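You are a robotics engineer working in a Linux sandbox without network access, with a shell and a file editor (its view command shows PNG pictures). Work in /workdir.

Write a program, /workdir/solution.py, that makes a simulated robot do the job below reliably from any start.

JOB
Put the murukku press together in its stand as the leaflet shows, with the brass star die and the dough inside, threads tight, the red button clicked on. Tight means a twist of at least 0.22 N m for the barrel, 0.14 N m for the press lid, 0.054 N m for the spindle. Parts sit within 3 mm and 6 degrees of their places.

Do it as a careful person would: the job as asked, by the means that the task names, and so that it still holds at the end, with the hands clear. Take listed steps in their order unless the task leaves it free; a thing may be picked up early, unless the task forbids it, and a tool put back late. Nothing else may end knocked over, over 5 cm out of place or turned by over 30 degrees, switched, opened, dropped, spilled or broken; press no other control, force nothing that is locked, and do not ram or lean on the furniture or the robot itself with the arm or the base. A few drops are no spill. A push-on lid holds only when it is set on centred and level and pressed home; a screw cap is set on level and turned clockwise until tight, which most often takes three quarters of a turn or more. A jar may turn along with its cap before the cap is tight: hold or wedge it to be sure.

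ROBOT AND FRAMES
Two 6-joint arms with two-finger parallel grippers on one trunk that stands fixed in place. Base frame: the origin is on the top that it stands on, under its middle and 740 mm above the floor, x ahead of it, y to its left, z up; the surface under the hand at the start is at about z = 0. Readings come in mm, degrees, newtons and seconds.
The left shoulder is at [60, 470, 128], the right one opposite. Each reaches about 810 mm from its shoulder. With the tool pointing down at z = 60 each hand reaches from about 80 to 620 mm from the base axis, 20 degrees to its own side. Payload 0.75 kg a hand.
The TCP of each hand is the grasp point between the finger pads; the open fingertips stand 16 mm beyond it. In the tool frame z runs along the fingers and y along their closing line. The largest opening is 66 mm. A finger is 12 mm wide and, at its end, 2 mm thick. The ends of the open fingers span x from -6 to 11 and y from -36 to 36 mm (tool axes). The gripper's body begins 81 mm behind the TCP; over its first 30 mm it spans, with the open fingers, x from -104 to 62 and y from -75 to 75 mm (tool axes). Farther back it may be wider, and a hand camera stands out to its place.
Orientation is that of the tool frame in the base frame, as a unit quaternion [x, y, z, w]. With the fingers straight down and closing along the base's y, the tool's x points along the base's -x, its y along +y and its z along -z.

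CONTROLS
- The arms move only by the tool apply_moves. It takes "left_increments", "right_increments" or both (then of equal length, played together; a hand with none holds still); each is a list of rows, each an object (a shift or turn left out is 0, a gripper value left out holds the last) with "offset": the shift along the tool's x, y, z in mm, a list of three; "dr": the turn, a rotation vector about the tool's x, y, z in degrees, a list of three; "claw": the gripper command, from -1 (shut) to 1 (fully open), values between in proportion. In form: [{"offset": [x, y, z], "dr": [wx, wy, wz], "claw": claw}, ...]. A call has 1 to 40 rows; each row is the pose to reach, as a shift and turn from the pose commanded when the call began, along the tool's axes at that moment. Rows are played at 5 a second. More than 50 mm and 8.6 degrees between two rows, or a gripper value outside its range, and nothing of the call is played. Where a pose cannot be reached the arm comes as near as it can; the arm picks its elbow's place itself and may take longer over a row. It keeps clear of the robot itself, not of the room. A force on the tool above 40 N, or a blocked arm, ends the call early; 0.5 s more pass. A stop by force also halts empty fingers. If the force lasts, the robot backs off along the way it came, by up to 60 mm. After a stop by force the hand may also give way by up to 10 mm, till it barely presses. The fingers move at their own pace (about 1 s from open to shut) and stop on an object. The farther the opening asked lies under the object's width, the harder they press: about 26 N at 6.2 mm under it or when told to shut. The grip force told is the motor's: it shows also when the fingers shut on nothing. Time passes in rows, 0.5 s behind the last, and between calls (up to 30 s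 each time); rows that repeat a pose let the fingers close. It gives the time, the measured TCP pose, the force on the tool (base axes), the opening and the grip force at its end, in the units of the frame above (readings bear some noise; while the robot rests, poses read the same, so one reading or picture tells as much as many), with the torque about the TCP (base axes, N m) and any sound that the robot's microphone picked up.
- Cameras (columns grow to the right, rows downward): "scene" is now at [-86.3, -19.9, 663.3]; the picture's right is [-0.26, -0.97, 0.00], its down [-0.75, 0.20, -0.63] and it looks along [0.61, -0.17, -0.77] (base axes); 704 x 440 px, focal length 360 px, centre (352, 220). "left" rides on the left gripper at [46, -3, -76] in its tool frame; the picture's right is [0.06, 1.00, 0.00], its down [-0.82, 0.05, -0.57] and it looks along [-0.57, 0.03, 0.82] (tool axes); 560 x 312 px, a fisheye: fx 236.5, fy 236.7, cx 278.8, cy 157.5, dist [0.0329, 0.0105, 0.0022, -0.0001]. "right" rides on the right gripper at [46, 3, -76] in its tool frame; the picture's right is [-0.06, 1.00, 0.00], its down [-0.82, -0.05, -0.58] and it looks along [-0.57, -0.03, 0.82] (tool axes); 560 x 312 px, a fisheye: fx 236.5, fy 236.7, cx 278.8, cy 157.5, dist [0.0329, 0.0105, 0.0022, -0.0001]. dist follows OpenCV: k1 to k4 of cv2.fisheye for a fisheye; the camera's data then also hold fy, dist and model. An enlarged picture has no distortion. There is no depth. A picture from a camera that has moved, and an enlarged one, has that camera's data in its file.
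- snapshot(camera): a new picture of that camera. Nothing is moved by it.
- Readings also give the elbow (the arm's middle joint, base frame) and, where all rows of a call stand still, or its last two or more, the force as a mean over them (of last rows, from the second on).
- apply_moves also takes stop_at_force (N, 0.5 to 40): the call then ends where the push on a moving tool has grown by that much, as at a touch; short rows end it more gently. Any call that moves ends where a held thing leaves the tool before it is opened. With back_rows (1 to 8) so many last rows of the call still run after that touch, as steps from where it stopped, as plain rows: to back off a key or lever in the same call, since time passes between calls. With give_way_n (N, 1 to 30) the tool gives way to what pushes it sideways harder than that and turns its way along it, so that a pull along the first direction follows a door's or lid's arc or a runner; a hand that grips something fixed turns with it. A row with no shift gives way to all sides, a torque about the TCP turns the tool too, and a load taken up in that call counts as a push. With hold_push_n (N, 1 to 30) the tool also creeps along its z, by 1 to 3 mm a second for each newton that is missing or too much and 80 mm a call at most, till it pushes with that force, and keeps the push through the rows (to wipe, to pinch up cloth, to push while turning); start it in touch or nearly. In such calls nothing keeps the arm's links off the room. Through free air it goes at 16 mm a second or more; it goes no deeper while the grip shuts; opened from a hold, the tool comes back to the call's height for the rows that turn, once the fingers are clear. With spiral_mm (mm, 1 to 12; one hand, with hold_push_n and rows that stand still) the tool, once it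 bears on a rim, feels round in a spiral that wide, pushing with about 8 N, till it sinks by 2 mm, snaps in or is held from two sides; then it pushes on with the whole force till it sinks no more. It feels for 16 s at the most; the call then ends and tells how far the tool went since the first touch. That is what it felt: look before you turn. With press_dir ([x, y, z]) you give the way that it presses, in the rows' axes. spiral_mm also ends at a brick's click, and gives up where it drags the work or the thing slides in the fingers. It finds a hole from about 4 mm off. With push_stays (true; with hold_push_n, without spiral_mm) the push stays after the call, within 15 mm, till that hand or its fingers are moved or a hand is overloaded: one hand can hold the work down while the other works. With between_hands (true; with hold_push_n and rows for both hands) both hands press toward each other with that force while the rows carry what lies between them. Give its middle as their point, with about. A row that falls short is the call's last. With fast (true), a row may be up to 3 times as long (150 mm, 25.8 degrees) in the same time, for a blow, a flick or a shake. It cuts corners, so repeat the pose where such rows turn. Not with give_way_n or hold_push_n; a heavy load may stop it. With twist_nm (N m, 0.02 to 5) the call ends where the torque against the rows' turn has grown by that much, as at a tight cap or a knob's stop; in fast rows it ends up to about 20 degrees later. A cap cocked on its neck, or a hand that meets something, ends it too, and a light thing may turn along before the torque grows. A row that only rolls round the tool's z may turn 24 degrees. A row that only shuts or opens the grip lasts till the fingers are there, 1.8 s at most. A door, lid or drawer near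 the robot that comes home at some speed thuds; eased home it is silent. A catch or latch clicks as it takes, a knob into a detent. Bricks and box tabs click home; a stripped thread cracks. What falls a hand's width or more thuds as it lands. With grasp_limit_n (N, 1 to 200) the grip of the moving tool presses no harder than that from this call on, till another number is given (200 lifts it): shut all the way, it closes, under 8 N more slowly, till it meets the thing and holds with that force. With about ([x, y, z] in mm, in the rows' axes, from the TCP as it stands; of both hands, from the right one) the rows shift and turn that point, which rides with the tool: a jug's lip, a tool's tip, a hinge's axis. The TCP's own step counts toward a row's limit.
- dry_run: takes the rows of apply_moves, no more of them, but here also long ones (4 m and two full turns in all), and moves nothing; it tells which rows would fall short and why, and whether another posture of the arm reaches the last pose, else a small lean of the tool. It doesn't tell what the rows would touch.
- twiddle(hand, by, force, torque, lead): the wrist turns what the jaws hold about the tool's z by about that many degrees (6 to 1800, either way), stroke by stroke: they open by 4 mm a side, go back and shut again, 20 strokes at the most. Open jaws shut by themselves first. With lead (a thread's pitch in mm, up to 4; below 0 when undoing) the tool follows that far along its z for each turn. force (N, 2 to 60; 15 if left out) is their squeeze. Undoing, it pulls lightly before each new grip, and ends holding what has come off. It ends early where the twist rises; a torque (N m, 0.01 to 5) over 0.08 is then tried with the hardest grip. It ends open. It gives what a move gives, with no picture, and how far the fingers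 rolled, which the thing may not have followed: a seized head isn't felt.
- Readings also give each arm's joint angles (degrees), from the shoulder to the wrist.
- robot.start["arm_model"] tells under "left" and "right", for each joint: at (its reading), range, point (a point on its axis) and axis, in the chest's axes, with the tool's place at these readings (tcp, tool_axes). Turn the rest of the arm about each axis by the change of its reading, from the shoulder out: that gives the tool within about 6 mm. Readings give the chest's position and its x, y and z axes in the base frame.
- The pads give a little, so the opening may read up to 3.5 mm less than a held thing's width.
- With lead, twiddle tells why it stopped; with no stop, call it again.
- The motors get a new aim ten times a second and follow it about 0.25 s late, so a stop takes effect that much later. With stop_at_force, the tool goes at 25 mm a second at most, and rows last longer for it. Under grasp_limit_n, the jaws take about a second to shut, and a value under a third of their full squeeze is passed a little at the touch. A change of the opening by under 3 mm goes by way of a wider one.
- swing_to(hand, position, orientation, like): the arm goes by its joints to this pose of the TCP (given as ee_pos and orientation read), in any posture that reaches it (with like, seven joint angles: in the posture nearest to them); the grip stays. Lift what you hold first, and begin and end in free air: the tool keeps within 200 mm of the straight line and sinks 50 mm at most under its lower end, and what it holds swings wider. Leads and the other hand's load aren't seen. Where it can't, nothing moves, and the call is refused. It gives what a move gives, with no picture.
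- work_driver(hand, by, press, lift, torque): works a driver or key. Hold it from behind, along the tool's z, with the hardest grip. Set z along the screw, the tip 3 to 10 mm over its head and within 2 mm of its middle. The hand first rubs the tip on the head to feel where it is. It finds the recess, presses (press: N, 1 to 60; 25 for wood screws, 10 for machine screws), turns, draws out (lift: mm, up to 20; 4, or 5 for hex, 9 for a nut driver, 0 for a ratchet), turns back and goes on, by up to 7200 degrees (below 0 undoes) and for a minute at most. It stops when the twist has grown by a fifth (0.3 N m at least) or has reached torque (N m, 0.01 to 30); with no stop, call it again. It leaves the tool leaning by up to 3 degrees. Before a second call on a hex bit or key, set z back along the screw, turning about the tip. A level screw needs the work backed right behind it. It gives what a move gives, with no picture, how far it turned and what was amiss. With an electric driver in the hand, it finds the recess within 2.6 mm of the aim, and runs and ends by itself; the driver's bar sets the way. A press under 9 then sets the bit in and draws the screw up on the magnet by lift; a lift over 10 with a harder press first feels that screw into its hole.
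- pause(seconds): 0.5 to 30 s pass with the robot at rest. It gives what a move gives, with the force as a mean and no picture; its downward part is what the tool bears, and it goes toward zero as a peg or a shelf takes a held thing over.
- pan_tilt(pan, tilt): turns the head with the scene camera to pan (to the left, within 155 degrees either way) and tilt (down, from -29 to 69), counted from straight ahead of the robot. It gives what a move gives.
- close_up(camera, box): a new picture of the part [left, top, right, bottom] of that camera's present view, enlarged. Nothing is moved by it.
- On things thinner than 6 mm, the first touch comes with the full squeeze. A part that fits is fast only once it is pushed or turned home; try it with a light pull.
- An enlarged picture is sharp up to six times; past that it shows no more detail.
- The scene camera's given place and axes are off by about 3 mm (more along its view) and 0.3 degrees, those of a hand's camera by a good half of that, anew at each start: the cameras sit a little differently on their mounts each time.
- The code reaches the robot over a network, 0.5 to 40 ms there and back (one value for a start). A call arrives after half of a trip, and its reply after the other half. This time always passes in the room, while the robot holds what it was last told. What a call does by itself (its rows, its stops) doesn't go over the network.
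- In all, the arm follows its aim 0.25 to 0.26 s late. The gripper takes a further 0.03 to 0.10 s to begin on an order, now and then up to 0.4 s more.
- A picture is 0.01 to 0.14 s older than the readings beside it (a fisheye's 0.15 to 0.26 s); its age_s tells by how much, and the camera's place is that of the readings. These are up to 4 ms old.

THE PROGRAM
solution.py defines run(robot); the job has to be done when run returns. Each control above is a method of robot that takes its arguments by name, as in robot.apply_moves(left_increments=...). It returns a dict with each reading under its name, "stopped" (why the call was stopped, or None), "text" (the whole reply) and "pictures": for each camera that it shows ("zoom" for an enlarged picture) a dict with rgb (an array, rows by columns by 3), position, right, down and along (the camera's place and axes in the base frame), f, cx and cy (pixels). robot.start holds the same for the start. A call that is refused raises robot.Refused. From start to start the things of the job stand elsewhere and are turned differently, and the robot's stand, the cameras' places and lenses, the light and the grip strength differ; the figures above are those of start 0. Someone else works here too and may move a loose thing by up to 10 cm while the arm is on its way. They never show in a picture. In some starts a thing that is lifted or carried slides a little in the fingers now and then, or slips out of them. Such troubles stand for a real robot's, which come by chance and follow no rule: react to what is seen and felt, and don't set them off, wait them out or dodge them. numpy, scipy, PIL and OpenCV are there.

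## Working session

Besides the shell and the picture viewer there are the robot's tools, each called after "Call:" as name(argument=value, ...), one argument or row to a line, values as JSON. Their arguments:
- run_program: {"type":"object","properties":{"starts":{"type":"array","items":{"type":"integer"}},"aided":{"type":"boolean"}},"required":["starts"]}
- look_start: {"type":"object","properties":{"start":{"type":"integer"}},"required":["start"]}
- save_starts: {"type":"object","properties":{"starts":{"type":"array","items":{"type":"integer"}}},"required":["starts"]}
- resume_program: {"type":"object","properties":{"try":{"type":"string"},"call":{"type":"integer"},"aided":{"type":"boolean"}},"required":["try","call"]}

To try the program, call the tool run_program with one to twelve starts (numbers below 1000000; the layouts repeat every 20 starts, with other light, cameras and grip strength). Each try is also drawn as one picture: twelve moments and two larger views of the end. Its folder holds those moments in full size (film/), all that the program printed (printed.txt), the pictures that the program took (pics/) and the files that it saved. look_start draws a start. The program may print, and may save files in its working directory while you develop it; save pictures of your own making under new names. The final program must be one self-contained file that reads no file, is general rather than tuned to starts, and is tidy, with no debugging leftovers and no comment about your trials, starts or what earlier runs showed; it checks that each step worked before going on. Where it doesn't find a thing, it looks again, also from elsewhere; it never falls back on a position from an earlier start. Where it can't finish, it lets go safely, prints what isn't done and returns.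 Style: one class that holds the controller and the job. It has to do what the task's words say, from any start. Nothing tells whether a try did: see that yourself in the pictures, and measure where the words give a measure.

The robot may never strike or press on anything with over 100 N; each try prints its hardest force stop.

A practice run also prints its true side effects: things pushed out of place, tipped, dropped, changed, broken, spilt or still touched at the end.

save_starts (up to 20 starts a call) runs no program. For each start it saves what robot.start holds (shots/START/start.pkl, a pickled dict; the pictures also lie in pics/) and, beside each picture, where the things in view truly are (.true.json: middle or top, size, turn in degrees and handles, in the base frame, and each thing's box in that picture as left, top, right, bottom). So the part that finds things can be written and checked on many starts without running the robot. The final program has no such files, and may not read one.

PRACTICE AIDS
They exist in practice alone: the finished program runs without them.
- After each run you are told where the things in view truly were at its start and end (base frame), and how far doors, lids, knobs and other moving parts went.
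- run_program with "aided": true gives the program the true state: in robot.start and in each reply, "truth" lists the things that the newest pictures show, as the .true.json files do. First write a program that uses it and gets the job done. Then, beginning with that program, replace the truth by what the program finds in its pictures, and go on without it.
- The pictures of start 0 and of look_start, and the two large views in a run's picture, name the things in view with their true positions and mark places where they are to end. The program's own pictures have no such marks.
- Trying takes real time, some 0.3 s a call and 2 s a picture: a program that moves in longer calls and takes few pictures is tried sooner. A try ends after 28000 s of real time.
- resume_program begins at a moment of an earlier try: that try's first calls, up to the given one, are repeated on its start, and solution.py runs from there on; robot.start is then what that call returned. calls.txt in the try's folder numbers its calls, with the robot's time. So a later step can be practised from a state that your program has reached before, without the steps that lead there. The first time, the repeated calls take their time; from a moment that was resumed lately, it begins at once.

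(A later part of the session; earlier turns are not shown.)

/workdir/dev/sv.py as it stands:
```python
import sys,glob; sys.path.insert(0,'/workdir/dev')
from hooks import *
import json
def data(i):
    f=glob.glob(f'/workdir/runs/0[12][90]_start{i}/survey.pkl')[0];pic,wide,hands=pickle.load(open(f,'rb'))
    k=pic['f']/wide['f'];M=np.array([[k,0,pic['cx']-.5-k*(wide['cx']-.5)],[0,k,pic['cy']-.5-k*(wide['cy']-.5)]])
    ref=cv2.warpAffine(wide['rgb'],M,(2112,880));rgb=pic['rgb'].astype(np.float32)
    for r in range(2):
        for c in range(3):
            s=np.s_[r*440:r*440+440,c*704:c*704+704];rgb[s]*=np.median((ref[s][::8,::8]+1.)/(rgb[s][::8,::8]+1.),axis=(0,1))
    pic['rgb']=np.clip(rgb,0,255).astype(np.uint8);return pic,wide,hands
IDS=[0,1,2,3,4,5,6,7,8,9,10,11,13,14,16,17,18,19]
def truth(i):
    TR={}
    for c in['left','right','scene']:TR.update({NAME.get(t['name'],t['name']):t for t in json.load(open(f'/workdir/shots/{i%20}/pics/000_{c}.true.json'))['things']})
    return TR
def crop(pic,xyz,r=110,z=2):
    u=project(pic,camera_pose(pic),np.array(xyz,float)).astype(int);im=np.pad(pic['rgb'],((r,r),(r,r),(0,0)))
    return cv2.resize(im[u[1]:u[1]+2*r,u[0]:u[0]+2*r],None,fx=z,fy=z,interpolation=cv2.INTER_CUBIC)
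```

```bash
cd /workdir && sed -n 1130,1690p press.py
```

```text
        for _ in range(4):
            shape, spin = SHAPES["spindle"], unknown(np.eye(4), 0.2, (0, 0, 18))
            spindle, tool = self.things["spindle"], self.pose(hand)
            eye, bodies = [tool @ self.arms[hand].mount], {"flats": (shape[3:5], [spindle, spin])}
            screens = [(shape[5:], [spindle], 0.3), (fingers(self.arms[hand].opening), [tool], 1.2)]
            self.shake_down([self.seen], eye, spin, bodies, screens)
            if fit_edges([self.seen], eye, bodies, screens, (0.6, 0.4, 0.4, 0.3))["flats"][0] > 0.8:
                self.things["spindle"] = spindle @ turn(2, yaw_of(spin.pose))
                return
            self.roll(hand, 25)
            self.look(hand, "spindle")
        raise RuntimeError("the spindle's hexagon is not seen")

    # ------------------------------------------------------------ planning

    def strain(self, hand, pose):
        """What a pose costs the arm; infinite where it is out of reach."""
        joints = self.reading(hand, pose)
        room = np.minimum(joints - JOINT_LOW, JOINT_HIGH - joints)
        if room.min() < 0:
            return np.inf
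        return np.maximum(1 - room / [10, 10, 15, 80, 10, 50], 0).sum() + (joints[3] / 60) ** 2 + (joints[5] / 150) ** 2

    def floor(self, points):
        """The height of the board or the table under each point, erring on the high side."""
        if "board" not in self.things:
            return np.full(len(points), BOARD_TOP)
        return BOARD_TOP * inside(SHAPES["board"], carry(inv(self.things["board"]), points) * [1, 1, 0] - UP, 6.0)

    @staticmethod
    def obstacles(things):
        return np.vstack([np.zeros((0, 3))] + [carry(pose, SKINS[name]) for name, pose in things.items()
                                               if name not in ("board", "mat")])

    def clearance(self, hand, pose, opening, points, load=None):
        """Roughly the gap in mm from the hand, with its forearm and its load, to the points and the floor."""
        forearm = link_frames(hand, joints_for(hand, pose))[3]
        parts = [(solid, pose) for solid in fingers(round(opening)) + PALM] + [(FOREARM, forearm)]
        if load:
            parts.append((WRAPS[load[0]], pose @ load[1]))
        gap = 30.0
        for k, (solid, frame) in enumerate(parts):
            corners = carry(frame, solid.corners)
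            near = points[((points > corners.min(0) - 30) & (points < corners.max(0) + 30)).all(1)]
            if len(near):
                gap = min(gap, (carry(inv(frame), near) @ solid.planes[:, :3].T + solid.planes[:, 3]).max(1).min())
            if corners[:, 2].min() < BOARD_TOP + 35:
                height = (corners[:, 2] - self.floor(corners)).min()
                gap = min(gap, 4 * height + 10 if k < 2 else height - 3)
        return gap

    def raised(self, hand, pose, z):
        """The pose lifted to at least z, and drawn in as far as the reach demands."""
        pose = shift(0, 0, max(z - pose[2, 3], 0)) @ pose
        inward = shoulder(hand) - (pose[:3, 3] - 200 * pose[:3, 2])
        inward = shift(*(5 * inward[:2] / np.linalg.norm(inward[:2])))
        for _ in range(60):
            if self.reading(hand, pose)[2] > JOINT_LOW[2]:
                break
            pose = inward @ pose
        return pose

    def leaned(self, hand, pose, point):
        """The pose leaned away from the shoulder about a point of the tool, as far as the reach demands."""
        pivot = carry(pose, point)
        outward = np.degrees(np.arctan2(*(pivot - shoulder(hand))[1::-1]))
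        nudge = shift(*pivot) @ turn(2, outward) @ turn(1, -0.5) @ turn(2, -outward) @ shift(*-pivot)
        for _ in range(60):
            if self.reading(hand, pose)[2] > JOINT_LOW[2] - 4:
                break
            pose = nudge @ pose
        return pose

    def travel(self, hand, goal, opening=None):
        """Go to the goal on the lowest arc that clears everything."""
        arm, start, points = self.arms[hand], self.pose(hand), self.obstacles(self.things)
        load = (arm.held, arm.grip) if arm.held else None
        width, best = max(arm.opening, opening or 0), (-np.inf, None)
        for z in np.arange(min(start[2, 3], goal[2, 3], 390), 400, 25):
            ends = [joints_for(hand, self.raised(hand, pose, z)) for pose in (start, goal)]
            count = 2 + int(np.abs(ends[1] - ends[0]) @ LEVER / 45)
            arc = [tool_pose(hand, joints) for joints in np.linspace(*ends, count)]
            gap = min(self.clearance(hand, pose, width, points, load) for pose in arc)
            if gap > best[0] + 1:
                best = gap, arc
            if gap >= 20:
                break
        self.move(hand, *best[1], goal, opening=opening)

    def cheapest(self, hand, name, choices, opening, sweep=0.0):
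        """Of (tool pose, part pose) choices for gripping or releasing, the cheapest: its cost and its index.

        The arm has to be able to turn the part by sweep degrees to either side.
        """
        others = self.obstacles({other: pose for other, pose in self.things.items() if other != name})
        strains = [self.strain(hand, tool) for tool, _ in choices]
        best = np.inf, None
        for k in np.argsort(strains):
            if strains[k] >= best[0]:
                break
            tool, place = choices[k]
            backed, points = tool @ shift(0, 0, -45), np.vstack([others, carry(place, SKINS[name])])
            swept = [place @ shift(0, 0, 35) @ turn(2, angle) @ inv(place) @ tool for angle in (-sweep, sweep) if angle]
            cost = max(self.strain(hand, pose) for pose in (tool, backed, shift(0, 0, 25) @ tool, *swept))
            if cost < best[0]:
                gap = min(self.clearance(hand, pose, opening, points) for pose in (tool, backed))
                if gap > 1:
                    best = min(best, (cost + 3 * max(1 - gap / 12, 0), k), key=lambda one: one[0])
        return best

    def plan_carry(self, name, source, places, grasp, pitches):
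        """The cheapest way for one hand to take a part from source to one of the places."""
        best, opening = SimpleNamespace(cost=np.inf), self.gape(grasp.width)
        tips = np.vstack([finger.corners[:4] for finger in fingers(round(opening))])
        for pitch, hand in itertools.product(sorted(pitches, key=lambda pitch: abs(pitch - 10)), SIDE):
            slant = (abs(pitch - 10) / 25) ** 2
            for sides in [[side] for side in grasp.sides] if len(grasp.sides) < 3 or grasp.site[0, 3] else [grasp.sides]:
                if slant >= best.cost:
                    break
                tools = [source @ grasp.site @ pointing(side, pitch) @ shift(*-PINCH) for side in sides]
                lows = [(carry(tool, tips)[:, 2] - self.floor(carry(tool, tips))).min() for tool in tools]
                tools = [shift(0, 0, np.clip(1 - low, 0, 6)) @ tool for tool, low in zip(tools, lows)]
                taking, k = self.cheapest(hand, name, [(tool, source) for tool in tools], opening)
                if slant + taking < best.cost:
                    grip = inv(tools[k]) @ source
                    setting, k = self.cheapest(hand, name, [(place @ inv(grip), place) for place in places], opening - 8,
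                                               FIRST_TURN / 2 * (name == "spindle"))
                    if slant + taking + setting < best.cost:
                        best = SimpleNamespace(cost=slant + taking + setting, hand=hand, grip=grip, place=places[k],
                                               width=grasp.width)
        return best

    @staticmethod
    def gape(width):
        return min(width + 22, 66)

    def rest(self, name):
        """Where a part lies when it has been put in, before it is screwed down."""
        frame = self.things["stand"] @ shift(0, 0, STEPS[name].rest)
        return frame @ turn(2, yaw_of(inv(frame) @ self.things["spindle"])) if name == "crank" else frame

    def places_aside(self, name):
        """Poses for a part on a free patch of the board, as near to both arms as there is one."""
        if name == "spindle":
            return [self.things["holder"] @ shift(0, 0, 28) @ turn(2, yaw) for yaw in ANY]
        others = {other: pose for other, pose in self.things.items() if other != name}
        points = np.vstack([self.obstacles(others), carry(self.things["mat"], SKINS["mat"])])
        spots = carry(self.things["board"], np.mgrid[-160:100:20, -300:300:20, 0:1].reshape(3, -1).T)
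        room = np.array([np.linalg.norm((points - spot)[:, :2], axis=1).min() for spot in spots])
        room[self.ground(spots) > BOARD_TOP + 1] = 0
        far = np.max([np.linalg.norm(spots - shoulder(hand), axis=1) for hand in SIDE], axis=0)
        spot = spots[np.argmin(far + 8 * np.maximum(75 - room, 0))]
        centre = shift(-32 if name == "crank" else 0)
        return [shift(*spot) @ turn(2, yaw) @ centre for yaw in ANY]

    def foot_inward(self, pose):
        """The barrel's ends look alike; when it lies, the one that is nearer to the stand is tried as its foot."""
        return min(pose, pose @ shift(0, 0, 95) @ turn(0, 180), key=lambda one: apart(one, self.things["stand"])[0])

    def plan_bringing(self, name):
        """The plan that takes a part to its place; where that is awkward, one that first stands it up elsewhere."""
        if name == "barrel" and tilt_of(self.things[name]) > 45:
            self.things[name], self.guessed = self.foot_inward(self.things[name]), True
        how, source = STEPS[name], self.things[name]
        places = [self.rest(name) @ shift(0, 0, how.hover) @ turn(2, yaw) for yaw in how.turns]
        pitches = range(0, how.steepest + 1, 10)
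        plan = self.plan_carry(name, source, places, how.grasp, pitches)
        if plan.cost > 7:
            aside = self.places_aside(name)
            if name == "crank":
                costs = np.array([self.plan_carry(name, place, places, how.grasp, pitches).cost for place in aside[::2]])
                aside = [place for place, cost in zip(aside[::2], costs) if cost <= costs.min() + 1.5]
            relays = [self.plan_carry(name, source, aside, grasp, range(-60, 61, 10)) for grasp in (how.righting, how.grasp) if grasp]
            relay = min(relays, key=lambda one: one.cost)
            if relay.cost < np.inf and (plan.cost == np.inf or apart(source, relay.place)[0] > 80):
                return relay, False
        if plan.cost == np.inf:
            raise RuntimeError(f"there is no way to grip the {name}")
        return plan, True

    # ------------------------------------------------------------ handling

    def park(self, hand):
        if not self.arms[hand].parked:
            self.travel(hand, shift(300, -480 * SIDE[hand], 240) @ pointing(0, 10), opening=None if self.arms[hand].held else 66)
            self.arms[hand].parked = True

    def clear_for(self, hand):
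        self.park(next(other for other in SIDE if other != hand))

    def nearer_hand(self):
        return min(SIDE, key=lambda hand: np.linalg.norm(self.things["stand"][:3, 3] - shoulder(hand)))

    def take(self, name, plan):
        """Pick a part up, going by sight."""
        hand, arm, was = plan.hand, self.arms[plan.hand], self.things[name]
        site = carry(inv(plan.grip), PINCH)

        def grasp(back):
            change = self.things[name] @ inv(was)
            tool = (change if tilt_of(change) > 6 else turn(2, yaw_of(change))) @ was @ inv(plan.grip)
            return shift(*carry(self.things[name], site) - carry(tool, PINCH)) @ tool @ shift(0, 0, -back)

        between_fingers = carry(plan.grip, SKINS[name])
        depth = PINCH[2] - between_fingers[np.abs(between_fingers[:, 0] - PINCH[0]) < 25, 2].min()
        self.clear_for(hand)
        self.travel(hand, grasp(depth + 45), opening=self.gape(plan.width))
        if not self.sighted(hand, name, 3):
            self.look_round(hand, name, was)
            raise RuntimeError(f"the {name} is not where it was")
        self.move(hand, grasp(depth + 14), speed=15)
        self.look(hand, name, loose=1.5 * (tilt_of(was) > 3), wide=False)
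        for _ in range(5):
            self.move(hand, grasp(0), speed=8)
            self.look(hand, name, wide=False)
            if np.abs(carry(inv(self.pose(hand)) @ grasp(0), PINCH) - PINCH).max() < 1.6:
                break
        if depth < 0:
            self.bear(hand, 2)
        self.jaws(hand, 0, grasp_limit_n=STEPS[name].squeeze)
        if not -4.5 < arm.opening - plan.width < 2.5:
            raise RuntimeError(f"the fingers missed the {name}")
        arm.held, arm.width, arm.grip = name, arm.opening, inv(self.pose(hand)) @ self.things.pop(name)
        arm.grip = shift(0, -carry(arm.grip, site)[1], 0) @ arm.grip
        self.move(hand, self.leaned(hand, shift(0, 0, 35) @ self.pose(hand), PINCH), speed=12)

    def bring(self, hand, place, onto):
        """Carry the held part to a little over a place, and see how it lies in the fingers."""
        tool = place @ inv(self.arms[hand].grip)
        self.travel(hand, self.raised(hand, tool, tool[2, 3] + 22))
        self.look(hand, onto, slid=2)

    def held_miss(self, hand, onto, goal):
        """How far the held part's foot is seen to lie beside and above the goal."""
        self.look(hand, onto, wide=onto is None)
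        miss = (self.pose(hand) @ self.arms[hand].grip - goal)[:3, 3]
        return np.hypot(*miss[:2]), miss[2]

    def aim(self, hand, onto, goal, within=1.2, tries=3):
        """Bring the held part to the goal by sight; tells whether it got there."""
        arm = self.arms[hand]
        for _ in range(tries):
            self.move(hand, goal @ inv(arm.grip), speed=8)
            self.settle(hand, goal @ inv(arm.grip), arm.grip[:3, 3], within=0.7 * within, tries=5)
            beside, above = self.held_miss(hand, onto, goal)
            if beside < within and abs(above) < 2.5:
                return True
        return False

    def feed(self, hand, onto, place, hover, down, sunk, within=2.0):
        """Lower the held part into an opening, and try again from above while it lands on the rim."""
        arm = self.arms[hand]
        for _ in range(16):
            self.aim(hand, onto, shift(0, 0, hover) @ place, tries=2)
            self.move(hand, shift(0, 0, down) @ place @ inv(arm.grip), speed=max(3, (hover - down) / 6), touch=True)
            if down < 5:
                self.bear(hand, 2)
            beside, above = self.held_miss(hand, onto, place)
            if arm.held in self.fast or (above < sunk and beside < within):
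                return
        raise RuntimeError(f"the {arm.held} does not go into the {onto}")

    def let_go(self, hand, lands=None):
        """Open the fingers and draw back; a held part is taken to land at that height."""
        arm = self.arms[hand]
        if (np.abs(arm.slack) > STICTION + 0.3).any():
            self.bear(hand, 0)
        if arm.held:
            pose = self.things[arm.held] = self.pose(hand) @ arm.grip
            pose[2, 3] = pose[2, 3] if lands is None else lands
        arm.held = None
        self.jaws(hand, min(arm.opening + 15, 66))
        self.move(hand, self.leaned(hand, self.pose(hand) @ shift(0, 0, -45), PINCH), speed=12)

    def set_aside(self, hand, place=None):
        """Stand the held part up on the board, or in its holder."""
        arm = self.arms[hand]
        name = arm.held
        if place is None:
            places = self.places_aside(name)
            _, k = self.cheapest(hand, name, [(place @ inv(arm.grip), place) for place in places], arm.opening + 14)
            place = places[k or 0]
        if name == "spindle":
            self.bring(hand, place, "holder")
            self.feed(hand, "holder", shift(0, 0, -28) @ place, 28, 10, 18, 3.0)
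        else:
            self.bring(hand, place, None)
            self.move(hand, shift(0, 0, 5) @ place @ inv(arm.grip), speed=8)
            self.look(hand)
            self.move(hand, shift(0, 0, -2) @ place @ inv(arm.grip), speed=3, touch=True)
            self.bear(hand, 2)
        self.let_go(hand, BOARD_TOP if name == "spindle" else place[2, 3])
        self.look(hand, name, loose=3)

    def turn_barrel_over(self):
        """Take the barrel out and lay it down with its top toward the stand, so that this end is tried next."""
        lying = [place @ shift(0, 47.5, 24) @ turn(0, 90) for place in self.places_aside("barrel")[::2]]
        places = [place @ turn(2, spin) for place in lying for spin in ANY
                  if (place - self.things["stand"])[:3, 3] @ place[:3, 2] < -80]
        plan = self.plan_carry("barrel", self.things["barrel"], places, STEPS["barrel"].righting, range(-60, 61, 10))
        if plan.cost == np.inf:
            raise RuntimeError("there is no way to turn the barrel over")
        self.take("barrel", plan)
        self.set_aside(plan.hand, plan.place)

    # ------------------------------------------------------------ the steps

    def put_in(self, name):
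        """Carry a part to its place in the press and leave it there; returns the hand that did."""
        how = STEPS[name]
        for _ in range(3):
            plan, direct = self.plan_bringing(name)
            self.take(name, plan)
            if direct:
                break
            self.set_aside(plan.hand, plan.place)
        else:
            raise RuntimeError(f"the {name} does not get within reach")
        hand, place = plan.hand, shift(0, 0, -how.hover) @ plan.place
        self.bring(hand, plan.place, how.onto)
        if name == "spindle":
            place = self.thread_start(hand, place)
        if name == "star die":
            self.hold_over_cup(hand, plan.place)
        else:
            self.feed(hand, how.onto, place, how.hover, how.down, how.sunk, 3.5 if name in ("dough", "piston") else 2.0)
        if name == "spindle":
            self.start_thread(hand, place)
        elif name == "crank":
            self.seat_crank(hand, place)
        elif name == "button":
            self.click_button(hand, place)
        self.let_go(hand, place[2, 3])
        return hand

    def hold_over_cup(self, hand, place):
        """Hold the die in the middle of the cup's mouth, with the fingertips just clear of the rim."""
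        arm = self.arms[hand]
        tips = carry(place @ inv(arm.grip), fingers(arm.opening)[0].corners[:4])[:, 2].min()
        rim = self.things["cup"][2, 3] + 24
        if not self.aim(hand, "cup", shift(0, 0, max(rim + 2 - tips, -3)) @ place, 1.0, 8):
            raise RuntimeError("the die does not come to lie over the cup")

    def thread_start(self, hand, place):
        """The spindle's place, turned back so that the first turn from there lies best within the arm's reach."""
        def elbow(start):
            return min(self.reading(hand, start @ turn(2, -angle) @ inv(self.arms[hand].grip))[2]
                       for angle in (0, FIRST_TURN))

        return max((place @ turn(2, FIRST_TURN / 2 + more) for more in range(-16, 17, 4)), key=elbow)

    def start_thread(self, hand, place):
        """Turn the spindle in, bearing down on it, so that it stands by itself."""
        arm = self.arms[hand]
        now = self.pose(hand) @ arm.grip
        foot = shift(*place[:2, 3], now[2, 3])
        steps = [self.reading(hand, foot @ turn(2, yaw_of(now) - angle) @ inv(arm.grip))
                 for angle in np.linspace(0, FIRST_TURN, 30)]
        self.fast.add("spindle")
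        self.play(hand, [self.leaning(hand, joints, 2) for joints in steps[:1] + [
            joints for joints in steps if joints[2] > JOINT_LOW[2] - 4]], touch=True)
        self.bear(hand, 2)

    def seat_crank(self, hand, place):
        """Let the crank sink slowly onto the spindle's hexagon, circling and rocking a little, and push it home."""
        arm = self.arms[hand]
        for tried in range(16):
            self.aim(hand, "spindle", shift(0, 0, 15) @ place, 1.0, 2)
            radius, rock = 0.7 + 0.2 * (tried % 4), 3 + 2 * (tried // 4)
            goals = [shift(radius * np.cos(k), radius * np.sin(k), 14 - k / 6) @ place @ turn(2, rock * np.sin(0.37 * k))
                     for k in range(36)]
            self.play(hand, [self.reading(hand, goal @ inv(arm.grip)) for goal in goals], touch=True)
            self.bear(hand, 2)
            beside, above = self.held_miss(hand, "spindle", place)
            if beside < 3 and above < 9.5:
                self.move(hand, place @ inv(arm.grip), speed=3, touch=True)
                for force in (3, 5, 7):
                    self.bear(hand, force)
                    if self.held_miss(hand, "spindle", place)[1] < 2:
                        return
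        raise RuntimeError("the crank does not go onto the hexagon")

    def click_button(self, hand, place):
        """Press the button down on its pin till it clicks."""
        for force in (3, 5, 7, 9, 11, 13, 15):
            if "button" in self.fast:
                return
            self.bear(hand, force)
        if self.held_miss(hand, "spindle", place)[1] > 1.5:
            raise RuntimeError("the button does not click on")

    def over(self, hand, name, roll, back=0.0):
        """The tool's pose for turning a threaded part, upright as far as the reach allows."""
        how = THREADS[name]
        point = self.things[name][:3, 3] + (how.height + back) * UP
        outward = np.degrees(np.arctan2(*(point - shoulder(hand))[1::-1]))
        tool = shift(*point) @ pointing(outward, 0) @ shift(0, 0, -how.depth)
        return self.leaned(hand, tool, how.depth * UP) @ turn(2, roll)

    def screw(self, name):
        """Screw a part down stroke by stroke till it is tight; returns the hand that did."""
        how, hand = THREADS[name], self.nearer_hand()
        arm, clear = self.arms[hand], SKINS[name][:, 2].max() - how.height - how.depth + 32
        self.things[name] = self.seat(name)
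        self.clear_for(hand)
        self.travel(hand, self.over(hand, name, 0, clear), opening=how.opening)
        self.look(hand, name)
        self.move(hand, self.over(hand, name, 0, clear / 2), speed=10)
        self.look(hand, name, wide=False)
        self.move(hand, self.over(hand, name, 0), speed=8)
        twists = [0.0]
        for _ in range(int(1.5 * how.travel / how.pitch) + 6):
            self.roll(hand, -150 - self.rolled(hand))
            for _ in range(4):
                self.look(hand, name, wide=False)
                if self.settle(hand, self.over(hand, name, -150), how.depth * UP, 1.6, 3.0, 0):
                    break
                self.settle(hand, self.over(hand, name, -150), how.depth * UP, 0.9, 2.5, 4)
            self.jaws(hand, 0, grasp_limit_n=200)
            self.fast.add(name)
            twists.append(self.stroke(hand, name, twists[-1] > RUN_HOME))
            self.jaws(hand, how.opening)
            slips = min(sum(twist > RUN_HOME for twist in twists[:-1]), 3)
            tight = twists[-1] > how.tight - 0.02 * slips
            if tight:
                self.turned[name] = 360 * how.travel / how.pitch
            self.things[name] = self.seat(name)
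            if tight:
                break
        self.move(hand, self.over(hand, name, self.rolled(hand), clear), speed=10)
        self.roll(hand, -self.rolled(hand))
        if not tight:
            self.turned[name] = 0.0
            self.things[name] = self.seat(name) @ shift(0, 0, -how.travel / 2)
            if self.sighted(hand, name, 4):
                sunk = -self.miss(name)[2]
                if sunk < 2 or (name == "barrel" and self.guessed):
                    self.fast.discard(name)
                else:
                    self.turned[name] = 360 * sunk / how.pitch
            raise RuntimeError(f"the {name} does not get tight")
        return hand

    def stroke(self, hand, name, home):
        """Turn the gripped part on till it runs home, then add twist by small steps; returns the most twist read.

        The steps end where the hand wanders, as it does when the fingers slip round.
        """
        how, arm, start, twist = THREADS[name], self.arms[hand], self.rolled(hand), 0.0
        if arm.opening < 10:
            raise RuntimeError(f"the fingers missed the {name}")
        if home or self.roll(hand, 140 - start, 8.0, twist_nm=how.stop):
            before = self.pose(hand)
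            for _ in range(20):
                self.send(hand, [{"dr": [0, 0, 0.8]}] * 3)
                twist = max(twist, -tool_pose(hand, arm.joints)[:3, 2] @ self.reply[hand + "_torque"])
                if twist > how.tight or np.hypot(*(self.pose(hand) - before)[:2, 3]) > 3:
                    break
        self.turned[name] += self.rolled(hand) - start
        return twist

    def miss(self, name):
        """How far the middle of a part, as last seen, lies off its place in the press."""
        middle = SKINS[name].mean(0) * [0, 0, 1]
        return carry(self.things[name], middle) - carry(self.seat(name), middle)

    def sits(self, name):
        miss = self.miss(name)
        return np.hypot(*miss[:2]) < 3.5 and -8 < miss[2] < 3.5 and tilt_of(self.things[name]) < STEPS[name].lean

    def seat(self, name):
        """Where a part should be by now, going by how far it has been screwed down."""
        how = THREADS.get(name)
        return self.rest(name) @ shift(0, 0, -min(how.pitch * self.turned[name] / 360, how.travel) if how else 0)

    def seated(self, name):
        """The pose of a part in its place, turned as it was last seen."""
        return self.seat(name) @ turn(2, yaw_of(inv(self.seat(name)) @ self.things[name]))

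    def check(self, hand, name):
        """See that a part sits in its place, at need with a second look from farther off."""
        expected = self.seated(name)
        for again in (False, True):
            self.things[name] = expected
            if again:
                self.move(hand, self.leaned(hand, shift(0, 0, 25) @ self.pose(hand) @ shift(-20), PINCH), speed=12)
            if self.sighted(hand, name, 2) and self.sits(name):
                return
        raise RuntimeError(f"the {name} does not sit right")

    def fit(self, name):
        """Do the leaflet's step for one part."""
        if name not in self.things:
            self.search(name)
        if np.hypot(*self.miss(name)[:2]) > 25:
            self.fast.discard(name)
            self.turned[name] = 0.0
        if name not in self.fast and not self.sits(name):
            self.check(self.put_in(name), name)
        if name == "barrel" and self.guessed and name not in self.fast and self.miss(name)[2] < -3.5:
            self.turn_barrel_over()
            raise RuntimeError("the barrel was upside down")
        if name in THREADS:
            hand = self.screw(name)
            self.check(hand, name)
        self.things[name] = self.seated(name)
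        if name == "spindle":
            self.find_flats(hand)
        self.built.append(name)

    def recover(self):
        """After a trouble, put down what is still held and get the hands clear."""
        for hand, arm in self.arms.items():
            if arm.held and arm.held not in self.fast:
                self.move(hand, self.leaned(hand, shift(0, 0, 30) @ self.pose(hand), PINCH), speed=10)
                self.set_aside(hand)
            elif not arm.parked:
                self.let_go(hand)

    def attempt(self, action, *arguments):
        """Do something, over again after each trouble; tells whether it got done."""
        for tried in range(8):
            try:
                if tried:
                    self.recover()
                action(*arguments)
                return True
            except (RuntimeError, ValueError, LookupError, self.robot.Refused) as trouble:
                print(trouble)
        return False

    def prepare(self):
        for hand in SIDE:
            self.park(hand)
            self.calibrate_mount(hand)
        self.survey()
        for hand in SIDE:
            self.look(hand)

    def finish(self):
        self.recover()
        for hand in SIDE:
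            self.park(hand)

    def run(self):
        if self.attempt(self.prepare):
            for name in STEPS:
                if not self.attempt(self.fit, name):
                    break
        self.attempt(self.finish)
        left = [name for name in STEPS if name not in self.built]
        print("Not done: " + ", ".join(left) if left else "The press is put together.")


def run(robot):
    PressAssembler(robot).run()
```

```bash
cd /workdir && sed -n 806,880p press.py
```

```text
    def bear(self, hand, force):
        """Lean straight down with that force; 0 eases off."""
        self.play(hand, [self.leaning(hand, self.arms[hand].joints, force)] * 3, touch=True)

    def roll(self, hand, degrees, stride=24.0, **options):
        """Turn the last joint alone, clockwise; returns why it was stopped, if it was."""
        count = max(int(np.ceil(abs(degrees) / stride)), 1)
        return self.send(hand, [{"dr": [0, 0, degrees * k / count]} for k in range(1, count + 1)], **options)

    def rolled(self, hand):
        return SIDE[hand] * self.arms[hand].joints[5]

    def jaws(self, hand, opening, **options):
        slack = self.arms[hand].slack
        self.send(hand, [{"claw": float(np.clip(opening / 33 - 1, -1, 1))}], **options)
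        self.arms[hand].slack = slack

    # ------------------------------------------------------------ finding the parts

    def overview(self):
        """One sharp picture of the whole work place, pieced together from enlarged ones."""
        self.note(self.robot.pan_tilt(pan=0, tilt=57))
        wide = self.wide_picture("scene")
        height, width = wide["rgb"].shape[:2]
        whole = dict(wide, rgb=np.zeros((2 * height, 3 * width, 3), np.uint8), f=1150.0, cx=1.5 * width, cy=height)
        for row, column in np.ndindex(2, 3):
            tile = dict(f=whole["f"], cx=whole["cx"] - column * width, cy=whole["cy"] - row * height)
            corners = np.array([[0, 0], [width, height]]) - [tile["cx"], tile["cy"]]
            frame = corners * wide["f"] / tile["f"] + [wide["cx"], wide["cy"]] + [[-1], [2]]
            zoom = self.robot.close_up(camera="scene", box=[int(v) for v in frame.ravel()])["pictures"]["zoom"]
            sharp, blurred = (resampled(picture, tile, (width, height)) for picture in (zoom, wide))
            gain = np.median((blurred[::8, ::8] + 1.0) / (sharp[::8, ::8] + 1.0), axis=(0, 1))
            whole["rgb"][row * height:(row + 1) * height, column * width:(column + 1) * width] = np.minimum(sharp * gain, 255)
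        return whole

    def survey(self):
        """Find the board, with all that is fixed on it, and the loose parts from the head's camera."""
        for hand in SIDE:
            self.park(hand)
        picture = self.overview()
        self.find_parts(picture, self.find_board(picture))

    def find_board(self, picture):
        """Fit the board and the stand, when they are not yet known, and the camera's true pose, which is returned."""
        camera, known = unknown(camera_pose(picture), (3, 3, 5), 0.3), "board" in self.things
        if known:
            board, stand = (unknown(self.things[name]) for name in ("board", "stand"))
        else:
            merit, pose = self.spot(picture, camera.pose, "stand", [0])
            if merit < 0.25:
                raise RuntimeError("the stand is not in sight")
            board = unknown(shift(*pose[:3, 3]), (8, 8, 0), (0, 0, 8))
            self.shake_down([picture], [camera], board, {"board": (SHAPES["board"], [board])}, [])
            stand = unknown(board.prior @ turn(2, yaw_of(board.pose) + 30), (6, 6, 0), (0, 0, 1.5))
        bodies = {name: (SHAPES[name], [board, shift(*offset)]) for name, offset in FITTINGS.items()}
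        bodies.update(board=(SHAPES["board"], [board]), stand=(SHAPES["stand"], [stand]))
        screens = [(*bodies["leaflet"], 8.0)]
        marks = {name: body for name, body in bodies.items() if name != "leaflet"}
        if fit_edges([picture], [camera], marks, screens, (10, 8, 6, 4, 3, 2, 1.5, 1.5))["board"][0] < 0.5:
            raise RuntimeError("the board is not in sight")
        if not known:
            self.things = {name: product(chain) for name, (_, chain) in bodies.items()}
            self.things.update({"spindle": self.things["holder"], "star die": self.things["pedestal"] @ shift(0, 0, 12)})
        return camera.pose

    def find_parts(self, picture, camera, names=None):
        """Look for loose parts: where they were last seen, then all over, the plainest first.

        One that is out of sight keeps its last known pose.
        """
        missing = list(names or (name for name in STEPS if name not in self.built))
        before = {name: self.things.pop(name) for name in missing if name in self.things}
        for name, pose in before.items():
            merit, pose = self.refined(picture, camera, name, pose, self.free_pixels(picture, camera))
            if merit > 0.4:
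```

```bash
cd /workdir && cat dev/hooks.py; cat dev/sh.py; cat dev/t_survey.py; ls runs/024_start40 | head -200 | tr '\n' ' '
```

```text
"""development helpers: overlays, logging, truth"""
import sys,time,pickle,json; sys.path.insert(0,'/workdir')
import numpy as np, cv2, press
from press import *
from PIL import Image
np.set_printoptions(precision=1,suppress=True,linewidth=200)
NAME={'die cup':'cup','dough roll':'dough','press crank':'crank','press lid':'lid','end button':'button','iron stand':'stand','press board':'board'}
def overlay(picture,eye,bodies,screens):
    cam=product(eye);img=picture['rgb'].copy();poses={n:product(c) for n,(s,c) in bodies.items()}
    for k,(n,(s,c)) in enumerate(bodies.items()):
        oth=[(bodies[o][0],poses[o],-.15) for o in bodies if o!=n]+[(a,product(b),m) for a,b,m in screens]
        P,D=visible_edges(picture,cam,s,poses[n],oth,spacing=6)
        for u in project(picture,cam,P):cv2.circle(img,(int(u[0]*16),int(u[1]*16)),12,(0,255,255) if len(c)>1 else (255,0,255),-1,cv2.LINE_AA,4)
    return img
STATE={'n':0,'save':True,'last':None}
_fit=press.fit_edges
def fit_logged(pictures,eye,bodies,screens,reaches):
    out=_fit(pictures,eye,bodies,screens,reaches);STATE['last']=(pictures,eye,bodies,screens);STATE['met']=out;return out
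press.fit_edges=fit_logged
def dump(tag=''):
    pictures,eye,bodies,screens=STATE['last'];STATE['n']+=1
    for k,p in enumerate(pictures):
        Image.fromarray(overlay(p,eye,bodies,screens)).save(f"v{STATE['n']:03d}{'abc'[k]}.jpg",quality=92)
    pickle.dump(([{a:b for a,b in p.items() if isinstance(a,str) and a not in('smooth','colours','tints')} for p in pictures],product(eye),{n:product(c) for n,(s,c) in bodies.items()},[(s,product(c),m) for s,c,m in screens]),open(f"v{STATE['n']:03d}.pkl",'wb'))
    return STATE['n']
def things_from_truth(tr):
    out={}
    for t in tr:
        n=NAME.get(t['name'],t['name']);P=shift(t['centre'][0],t['centre'][1],t['foot_top_z'][0])@turn(2,t['yaw'])
        if n=='crank':P=P@shift(-31.8)
        if n=='leaflet':P=shift(t['centre'][0],t['centre'][1],12)
        if n=='board':
            P=shift(t['centre'][0]-65,t['centre'][1],12);out['mat']=P@shift(-100,-150);out['holder']=P@shift(20,-250);out['leaflet']=P@shift(233,200)
        out[n]=P
    return out
def fmt(P): return f"[{P[0,3]:.1f} {P[1,3]:.1f} {P[2,3]:.1f}] tilt {np.degrees(P[0,2]):.1f},{np.degrees(P[1,2]):.1f} yaw {yaw_of(P):.0f}"
def sheet(ims,cols,name='tmp/a.png',scale=1):
    ims=[np.array(Image.open(i).convert('RGB')) if isinstance(i,str) else i for i in ims]
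    h=max(i.shape[0] for i in ims);w=max(i.shape[1] for i in ims);W=np.zeros((h*-(-len(ims)//cols),w*cols,3),np.uint8)
    for k,i in enumerate(ims):W[k//cols*h:k//cols*h+i.shape[0],k%cols*w:k%cols*w+i.shape[1]]=i
    if scale!=1:W=cv2.resize(W,None,fx=scale,fy=scale,interpolation=cv2.INTER_AREA)
    Image.fromarray(W).save('/workdir/'+name)

import os
LOOKS=sys.stdout
if '/workdir'!=os.getcwd():sys.stdout=open('log.txt','w',buffering=1);LOOKS=open('looks.txt','w')
class GiveUp(BaseException):pass
class Counter:
    def __init__(s,robot):s.r=robot;s.n=0;s.start=robot.start;s.Refused=robot.Refused;s.truth={t['name']:t for t in robot.start.get('truth',[])};s.log=open('replies.txt','w')
    def __getattr__(s,k):
        f=getattr(s.r,k)
        def g(**kw):
            s.n+=1;r=f(**kw)
            for t in r.get('truth') or []:s.truth[t['name']]=t
            if k not in('snapshot','close_up'):print(s.n,k,{a:(len(b) if 'incr' in a else b) for a,b in kw.items()},r['text'],file=s.log,flush=True)
            return r
        return g
import re as _re
START=int((_re.findall(r'start(\d+)',os.getcwd()) or [-1])[0])
DROPS={29:['spindle'],30:['dough','button'],35:['barrel','lid']}.get(START,[])
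LIMIT=[7,1900];LENIENT=["dough","star die","piston"]
RNAME={v:k for k,v in NAME.items()}
import traceback
class Dev(PressAssembler):
    """logs what the job does"""
    def __init__(self,robot):
        super().__init__(Counter(robot));print('start',START);self.t0=time.process_time()
    def true(self,n):
        t=self.robot.truth.get(RNAME.get(n,n));return f"T{t['centre'][:2]} z{t['foot_top_z']} y{t['yaw']:.0f} t{t['tilt']}" if t else ''
    def say(self,*a):print(f"c{self.robot.n} t{self.reply['time']:.0f} v{STATE['n']}",*a,flush=True)
    def extra(self):
        t=self.reply['text'].split('\n');k=[i for i,l in enumerate(t) if l.startswith('head pan')]
        k=k[0] if k else len(t)
        return ' '.join([l[:70] for l in t[:k] if not l.startswith(('left_','right_','chest','time'))][1:]+[l[:70] for l in t[k+1:]])
    def brief(self,h,tag,*names):
        r=self.reply;arm=self.arms[h]
        self.say(tag,f"F{r[h+'_wrist_force']} Mz{r[h+'_torque'][2]} w{r[h+'_gripper_width']}",fmt(self.pose(h)@arm.grip) if arm.held else fmt(self.pose(h)@shift(*PINCH)@turn(1,180)),self.extra(),*[n+':'+self.true(n) for n in names])
    def look(self,hand,focus=None,*a,**k):
        H0=self.pose(hand);arm=self.arms[hand];held=arm.held
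        try:return super().look(hand,focus,*a,**k)
        finally:
            H0=self.H0;H=self.pose(hand);met=STATE['met'];rest=[(m,c) for n,(m,c) in met.items() if n not in(focus,held)]
            print(f"v{dump()} c{self.robot.n} {hand[0]} {focus} dH {H[:3,3]-H0[:3,3]} {apart(H,H0)[1]:.1f}d",' '.join(f'{n}:{m:.2f}/{c}' for n,(m,c) in met.items() if n in(focus,held)),
              'rest %.2f'%(sum(m*c for m,c in rest)/(1+sum(c for m,c in rest))),('held '+fmt(H@arm.grip) if held else (fmt(self.things[focus]) if focus in self.things else '')),self.true(held or focus),self.calmed,file=LOOKS,flush=True)
    def overview(self):
        p=super().overview();STATE['n']+=1;Image.fromarray(p['rgb']).save(f"v{STATE['n']:03d}s.jpg",quality=90);pickle.dump(p,open(f"v{STATE['n']:03d}s.pkl",'wb'));return p
    def survey(self,*a,**k):
        super().survey(*a,**k);self.say('survey',f'cpu {time.process_time()-self.t0:.0f}','stand',fmt(self.things['stand']),self.true('stand'),*[f"| {n} {fmt(self.things[n]) if tilt_of(self.things[n])>1 else self.things[n][:3,3].round()}" if n in self.things else f'| {n} NONE' for n in STEPS if n not in self.built])
    def plan_bringing(self,name,*a,**k):
        plan,direct=super().plan_bringing(name,*a,**k)
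        self.say('PLAN',name,'direct' if direct else 'RELAY',f'{plan.cost:.2f}',plan.hand,joints_for(plan.hand,plan.place@inv(plan.grip)).round(),'pitch',round(180-tilt_of(plan.grip)));return plan,direct
    def take(self,name,plan):
        super().take(name,plan);self.brief(plan.hand,'took',name)
    def bring(self,hand,place,onto):
        arm=self.arms[hand]
        if arm.held in DROPS:
            DROPS.remove(arm.held);now=self.pose(hand);d=(place-now)[:3,3]*[1,1,0];d=d/np.linalg.norm(d)
            self.move(hand,self.raised(hand,shift(*(30*d+[0,0,40]))@now,0));w=arm.width;arm.width=0
            self.move(hand,self.raised(hand,shift(*(70*d+[0,0,40]))@now,0),speed=20,opening=w+8);self.jaws(hand,0);arm.width=w;self.say('INJECTED DROP',arm.held,self.reply['text'][-60:])
        super().bring(hand,place,onto)
    def held_miss(self,hand,*a,**k):
        r=super().held_miss(hand,*a,**k);print('    miss %.1f %.1f'%r[:2],file=LOOKS);return r
    def feed(self,hand,*a,**k):
        try:super().feed(hand,*a,**k)
        finally:self.brief(hand,'fed',self.arms[hand].held)
    def bear(self,hand,force):
        super().bear(hand,force)
        if self.arms[hand].held in('crank','button','spindle'):self.brief(hand,f'  bear {force}')
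    def stroke(self,hand,name,home):
        n=self.robot.n;r=super().stroke(hand,name,home);self.brief(hand,f'  stroke {self.turned[name]:.0f} {r:.2f}/{self.robot.n-n}',name);return r
    def start_thread(self,hand,place):
        a=self.arms[hand].joints.round()
        try:super().start_thread(hand,place)
        finally:self.robot.snapshot(camera=hand);self.say('TWIST',a,self.arms[hand].joints.round(),self.true('spindle'))
    def check(self,hand,name,*a,**k):
        try:super().check(hand,name,*a,**k)
        finally:self.say('CHECK',name,(self.miss(name),round(tilt_of(self.things[name]),1)) if name in self.things else None,self.true(name))
    def calm(self,hand):
        P=self.pose(hand);n=self.robot.n;super().calm(hand);self.calmed=f'calm{self.robot.n-n}:{apart(P,self.pose(hand))[0]:.1f}';self.H0=self.pose(hand)
    def aim(self,hand,onto,goal,*a,**k):
        print('   aim',file=LOOKS);return super().aim(hand,onto,goal,*a,**k)
    def fit(self,name):
        try:super().fit(name)
        except Exception as e:
            self.say('TROUBLE',repr(e)[:200],[f'{f.name}:{f.lineno}' for f in traceback.extract_tb(e.__traceback__) if 'press' in f.filename]);raise
    def find_flats(self,hand):
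        try:super().find_flats(hand)
        finally:dump();self.say('FLATS','%.2f'%STATE['met'].get('flats',[0])[0],'%.1f'%(yaw_of(self.things['spindle'])%60),self.true('spindle'))
    def look_round(self,hand,name,pose):
        super().look_round(hand,name,pose);self.say('look_round',name,fmt(self.things[name]) if name in self.things else None,self.true(name))
    def attempt(self,action,*a):
        try:return super().attempt(action,*a)
        except GiveUp:return False
    def recover(self):
        self.troubles=getattr(self,'troubles',0)+1
        if (self.troubles>LIMIT[0] or self.reply['time']>LIMIT[1]) and len(self.built)<10:raise GiveUp
        self.say('recover',[(a.held,a.opening) for a in self.arms.values()]);super().recover()
    def run(self):
        try:super().run()
        except BaseException:traceback.print_exc(file=sys.stdout);raise
        finally:self.say('END cpu %.0f'%(time.process_time()-self.t0))
import sys,glob; sys.path.insert(0,'/workdir/dev')
from hooks import *
d=glob.glob(f'/workdir/runs/{sys.argv[1]}*')[0] if '_' not in sys.argv[1] else '/workdir/runs/'+sys.argv[1].replace('_','_start')
cols=int(sys.argv[2]);sc=float(sys.argv[3]);fs=[]
for a in sys.argv[4:]:
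    fs+=sorted(glob.glob(f'{d}/v{int(a):03d}?.jpg'))[-1:] if a.isdigit() else sorted(glob.glob(f'{d}/{a}'))
sheet(fs,cols,scale=sc)
from sv import *
class Off(PressAssembler):
    def __init__(s):
        s.dead_ends=[];s.m={};s.things={};s.built=['stand'];s.arms={h:SimpleNamespace(error=np.zeros(18),held=None) for h in SIDE}
    def refined(s,p,c,n,*a):
        r=super().refined(p,c,n,*a);s.m[n]=r[0];return r
    def spot(s,p,c,n,t):
        r=super().spot(p,c,n,t);s.m=getattr(s,'m',{});s.m[n]=r[0];return r
def centre(n,P):return carry(P,(corners_of(SHAPES[n]).min(0)+corners_of(SHAPES[n]).max(0))/2)
if __name__=='__main__':
  for i in [int(a) for a in sys.argv[1:]] or IDS:
    t0=time.process_time();s=Off();p=data(i)[0];T=truth(i)
    cam=s.find_board(p);s.find_parts(p,cam);d=centre('stand',s.things['stand'])-T['stand']['centre']
    out=f'{i} off {d[:2].round()} byaw {yaw_of(s.things["board"]):.1f} {yaw_of(s.things["stand"])%60:.1f} b-s {(s.things["board"]-s.things["stand"])[:2,3].round(1)}'
    for n in STEPS:
        P=s.things.get(n);out+=f' |{n[:3]} {s.m[n]:.1f}'+(' NONE' if P is None else f' e{np.linalg.norm(centre(n,P)-d-T[n]["centre"]):.0f}'+(f' t{tilt_of(P):.0f}/{T[n]["tilt"]}' if tilt_of(P)>1 or T[n]['tilt'] else '') if n in T else ' ?')
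    print(out,f'{time.process_time()-t0:.0f}s',flush=True);pickle.dump(s.things,open(f'/workdir/tmp/things{i}.pkl','wb'))
calls.txt film film.png log.txt looks.txt pics printed.txt replies.txt solution.py v001s.jpg v001s.pkl v002.pkl v002a.jpg v003.pkl v003a.jpg v004.pkl v004a.jpg v004b.jpg v005.pkl v005a.jpg v006.pkl v006a.jpg v007.pkl v007a.jpg v008.pkl v008a.jpg v009.pkl v009a.jpg v010.pkl v010a.jpg v011.pkl v011a.jpg v011b.jpg v012.pkl v012a.jpg v013.pkl v013a.jpg v014.pkl v014a.jpg v015.pkl v015a.jpg v015b.jpg v016.pkl v016a.jpg v016b.jpg v017.pkl v017a.jpg v018.pkl v018a.jpg v019.pkl v019a.jpg v020.pkl v020a.jpg v020b.jpg v021.pkl v021a.jpg v022.pkl v022a.jpg v022b.jpg v023.pkl v023a.jpg v023b.jpg v024.pkl v024a.jpg v025.pkl v025a.jpg v026.pkl v026a.jpg v026b.jpg v027.pkl v027a.jpg v028.pkl v028a.jpg v029.pkl v029a.jpg v030.pkl v030a.jpg v031.pkl v031a.jpg v032.pkl v032a.jpg v033.pkl v033a.jpg v033b.jpg v034.pkl v034a.jpg v034b.jpg v035.pkl v035a.jpg v036.pkl v036a.jpg v037.pkl v037a.jpg v038.pkl v038a.jpg v039.pkl v039a.jpg v040.pkl v040a.jpg v041.pkl v041a.jpg v042.pkl v042a.jpg v043.pkl v043a.jpg v044.pkl v044a.jpg v044b.jpg v045.pkl v045a.jpg v045b.jpg v046.pkl v046a.jpg v047.pkl v047a.jpg v048.pkl v048a.jpg v049.pkl v049a.jpg v050.pkl v050a.jpg v050b.jpg v051.pkl v051a.jpg v052.pkl v052a.jpg v053.pkl v053a.jpg v053b.jpg v054.pkl v054a.jpg v054b.jpg v055.pkl v055a.jpg v056.pkl v056a.jpg v057s.jpg v057s.pkl 
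```

```bash
cd /workdir && tail -8 runs/024_start40/looks.txt; cat runs/024_start40/printed.txt | tail -30; python3 dev/sh.py 024_40 2 0.45 'v001s.jpg' 'v057s.jpg'; cp tmp/a.png tmp/b.png; python3 dev/sh.py 024_40 2 1 'v054?.jpg' 55 56
```

```text
v51 c263 r barrel dH [-0.1  1.  -1.3] 0.3d barrel:0.98/235 dough:0.93/320 rest 0.85 held [395.4 28.2 146.1] tilt -0.2,-0.6 yaw 20 T[395.0, 30.0] z[146.0, 206.0] y-160 t1 calm1:0.3
    miss 1.1 0.1
v52 c267 r barrel dH [ 0.1  0.1 -0.4] 0.2d barrel:0.99/372 dough:0.98/179 rest 0.72 held [395.0 30.1 98.4] tilt -0.6,-1.7 yaw 20 T[393.0, 29.0] z[99.0, 160.0] y-160 t1 calm2:3.9
    miss 3.0 52.4
v53 c274 r dough dH [-0.1  0.2 -0.2] 0.1d dough:0.94/72 rest 0.93 [394.6 27.8 44.5] tilt -0.2,-2.8 yaw 20 T[394.0, 28.0] z[46.0, 106.0] y-163 t0 calm2:0.8
v54 c280 l piston dH [ 0.2  2.1 -1.8] 0.4d piston:0.56/927 rest 0.80 [198.1 -66.4 13.9] tilt -30.6,6.3 yaw -102 T[196.0, -62.0] z[12.0, 44.0] y110 t0 calm1:0.4
v55 c284 l piston dH [ 0.4  0.3 -0.8] 0.3d piston:0.58/745 rest 0.98 [198.2 -66.5 13.4] tilt -29.9,8.8 yaw -102 T[196.0, -62.0] z[12.0, 44.0] y110 t0 calm2:0.7
v56 c288 l piston dH [0. 0. 0.] 0.0d piston:0.39/696 rest 0.98  T[199.0, -66.0] z[10.0, 54.0] y109 t15 calm2:1.0
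```

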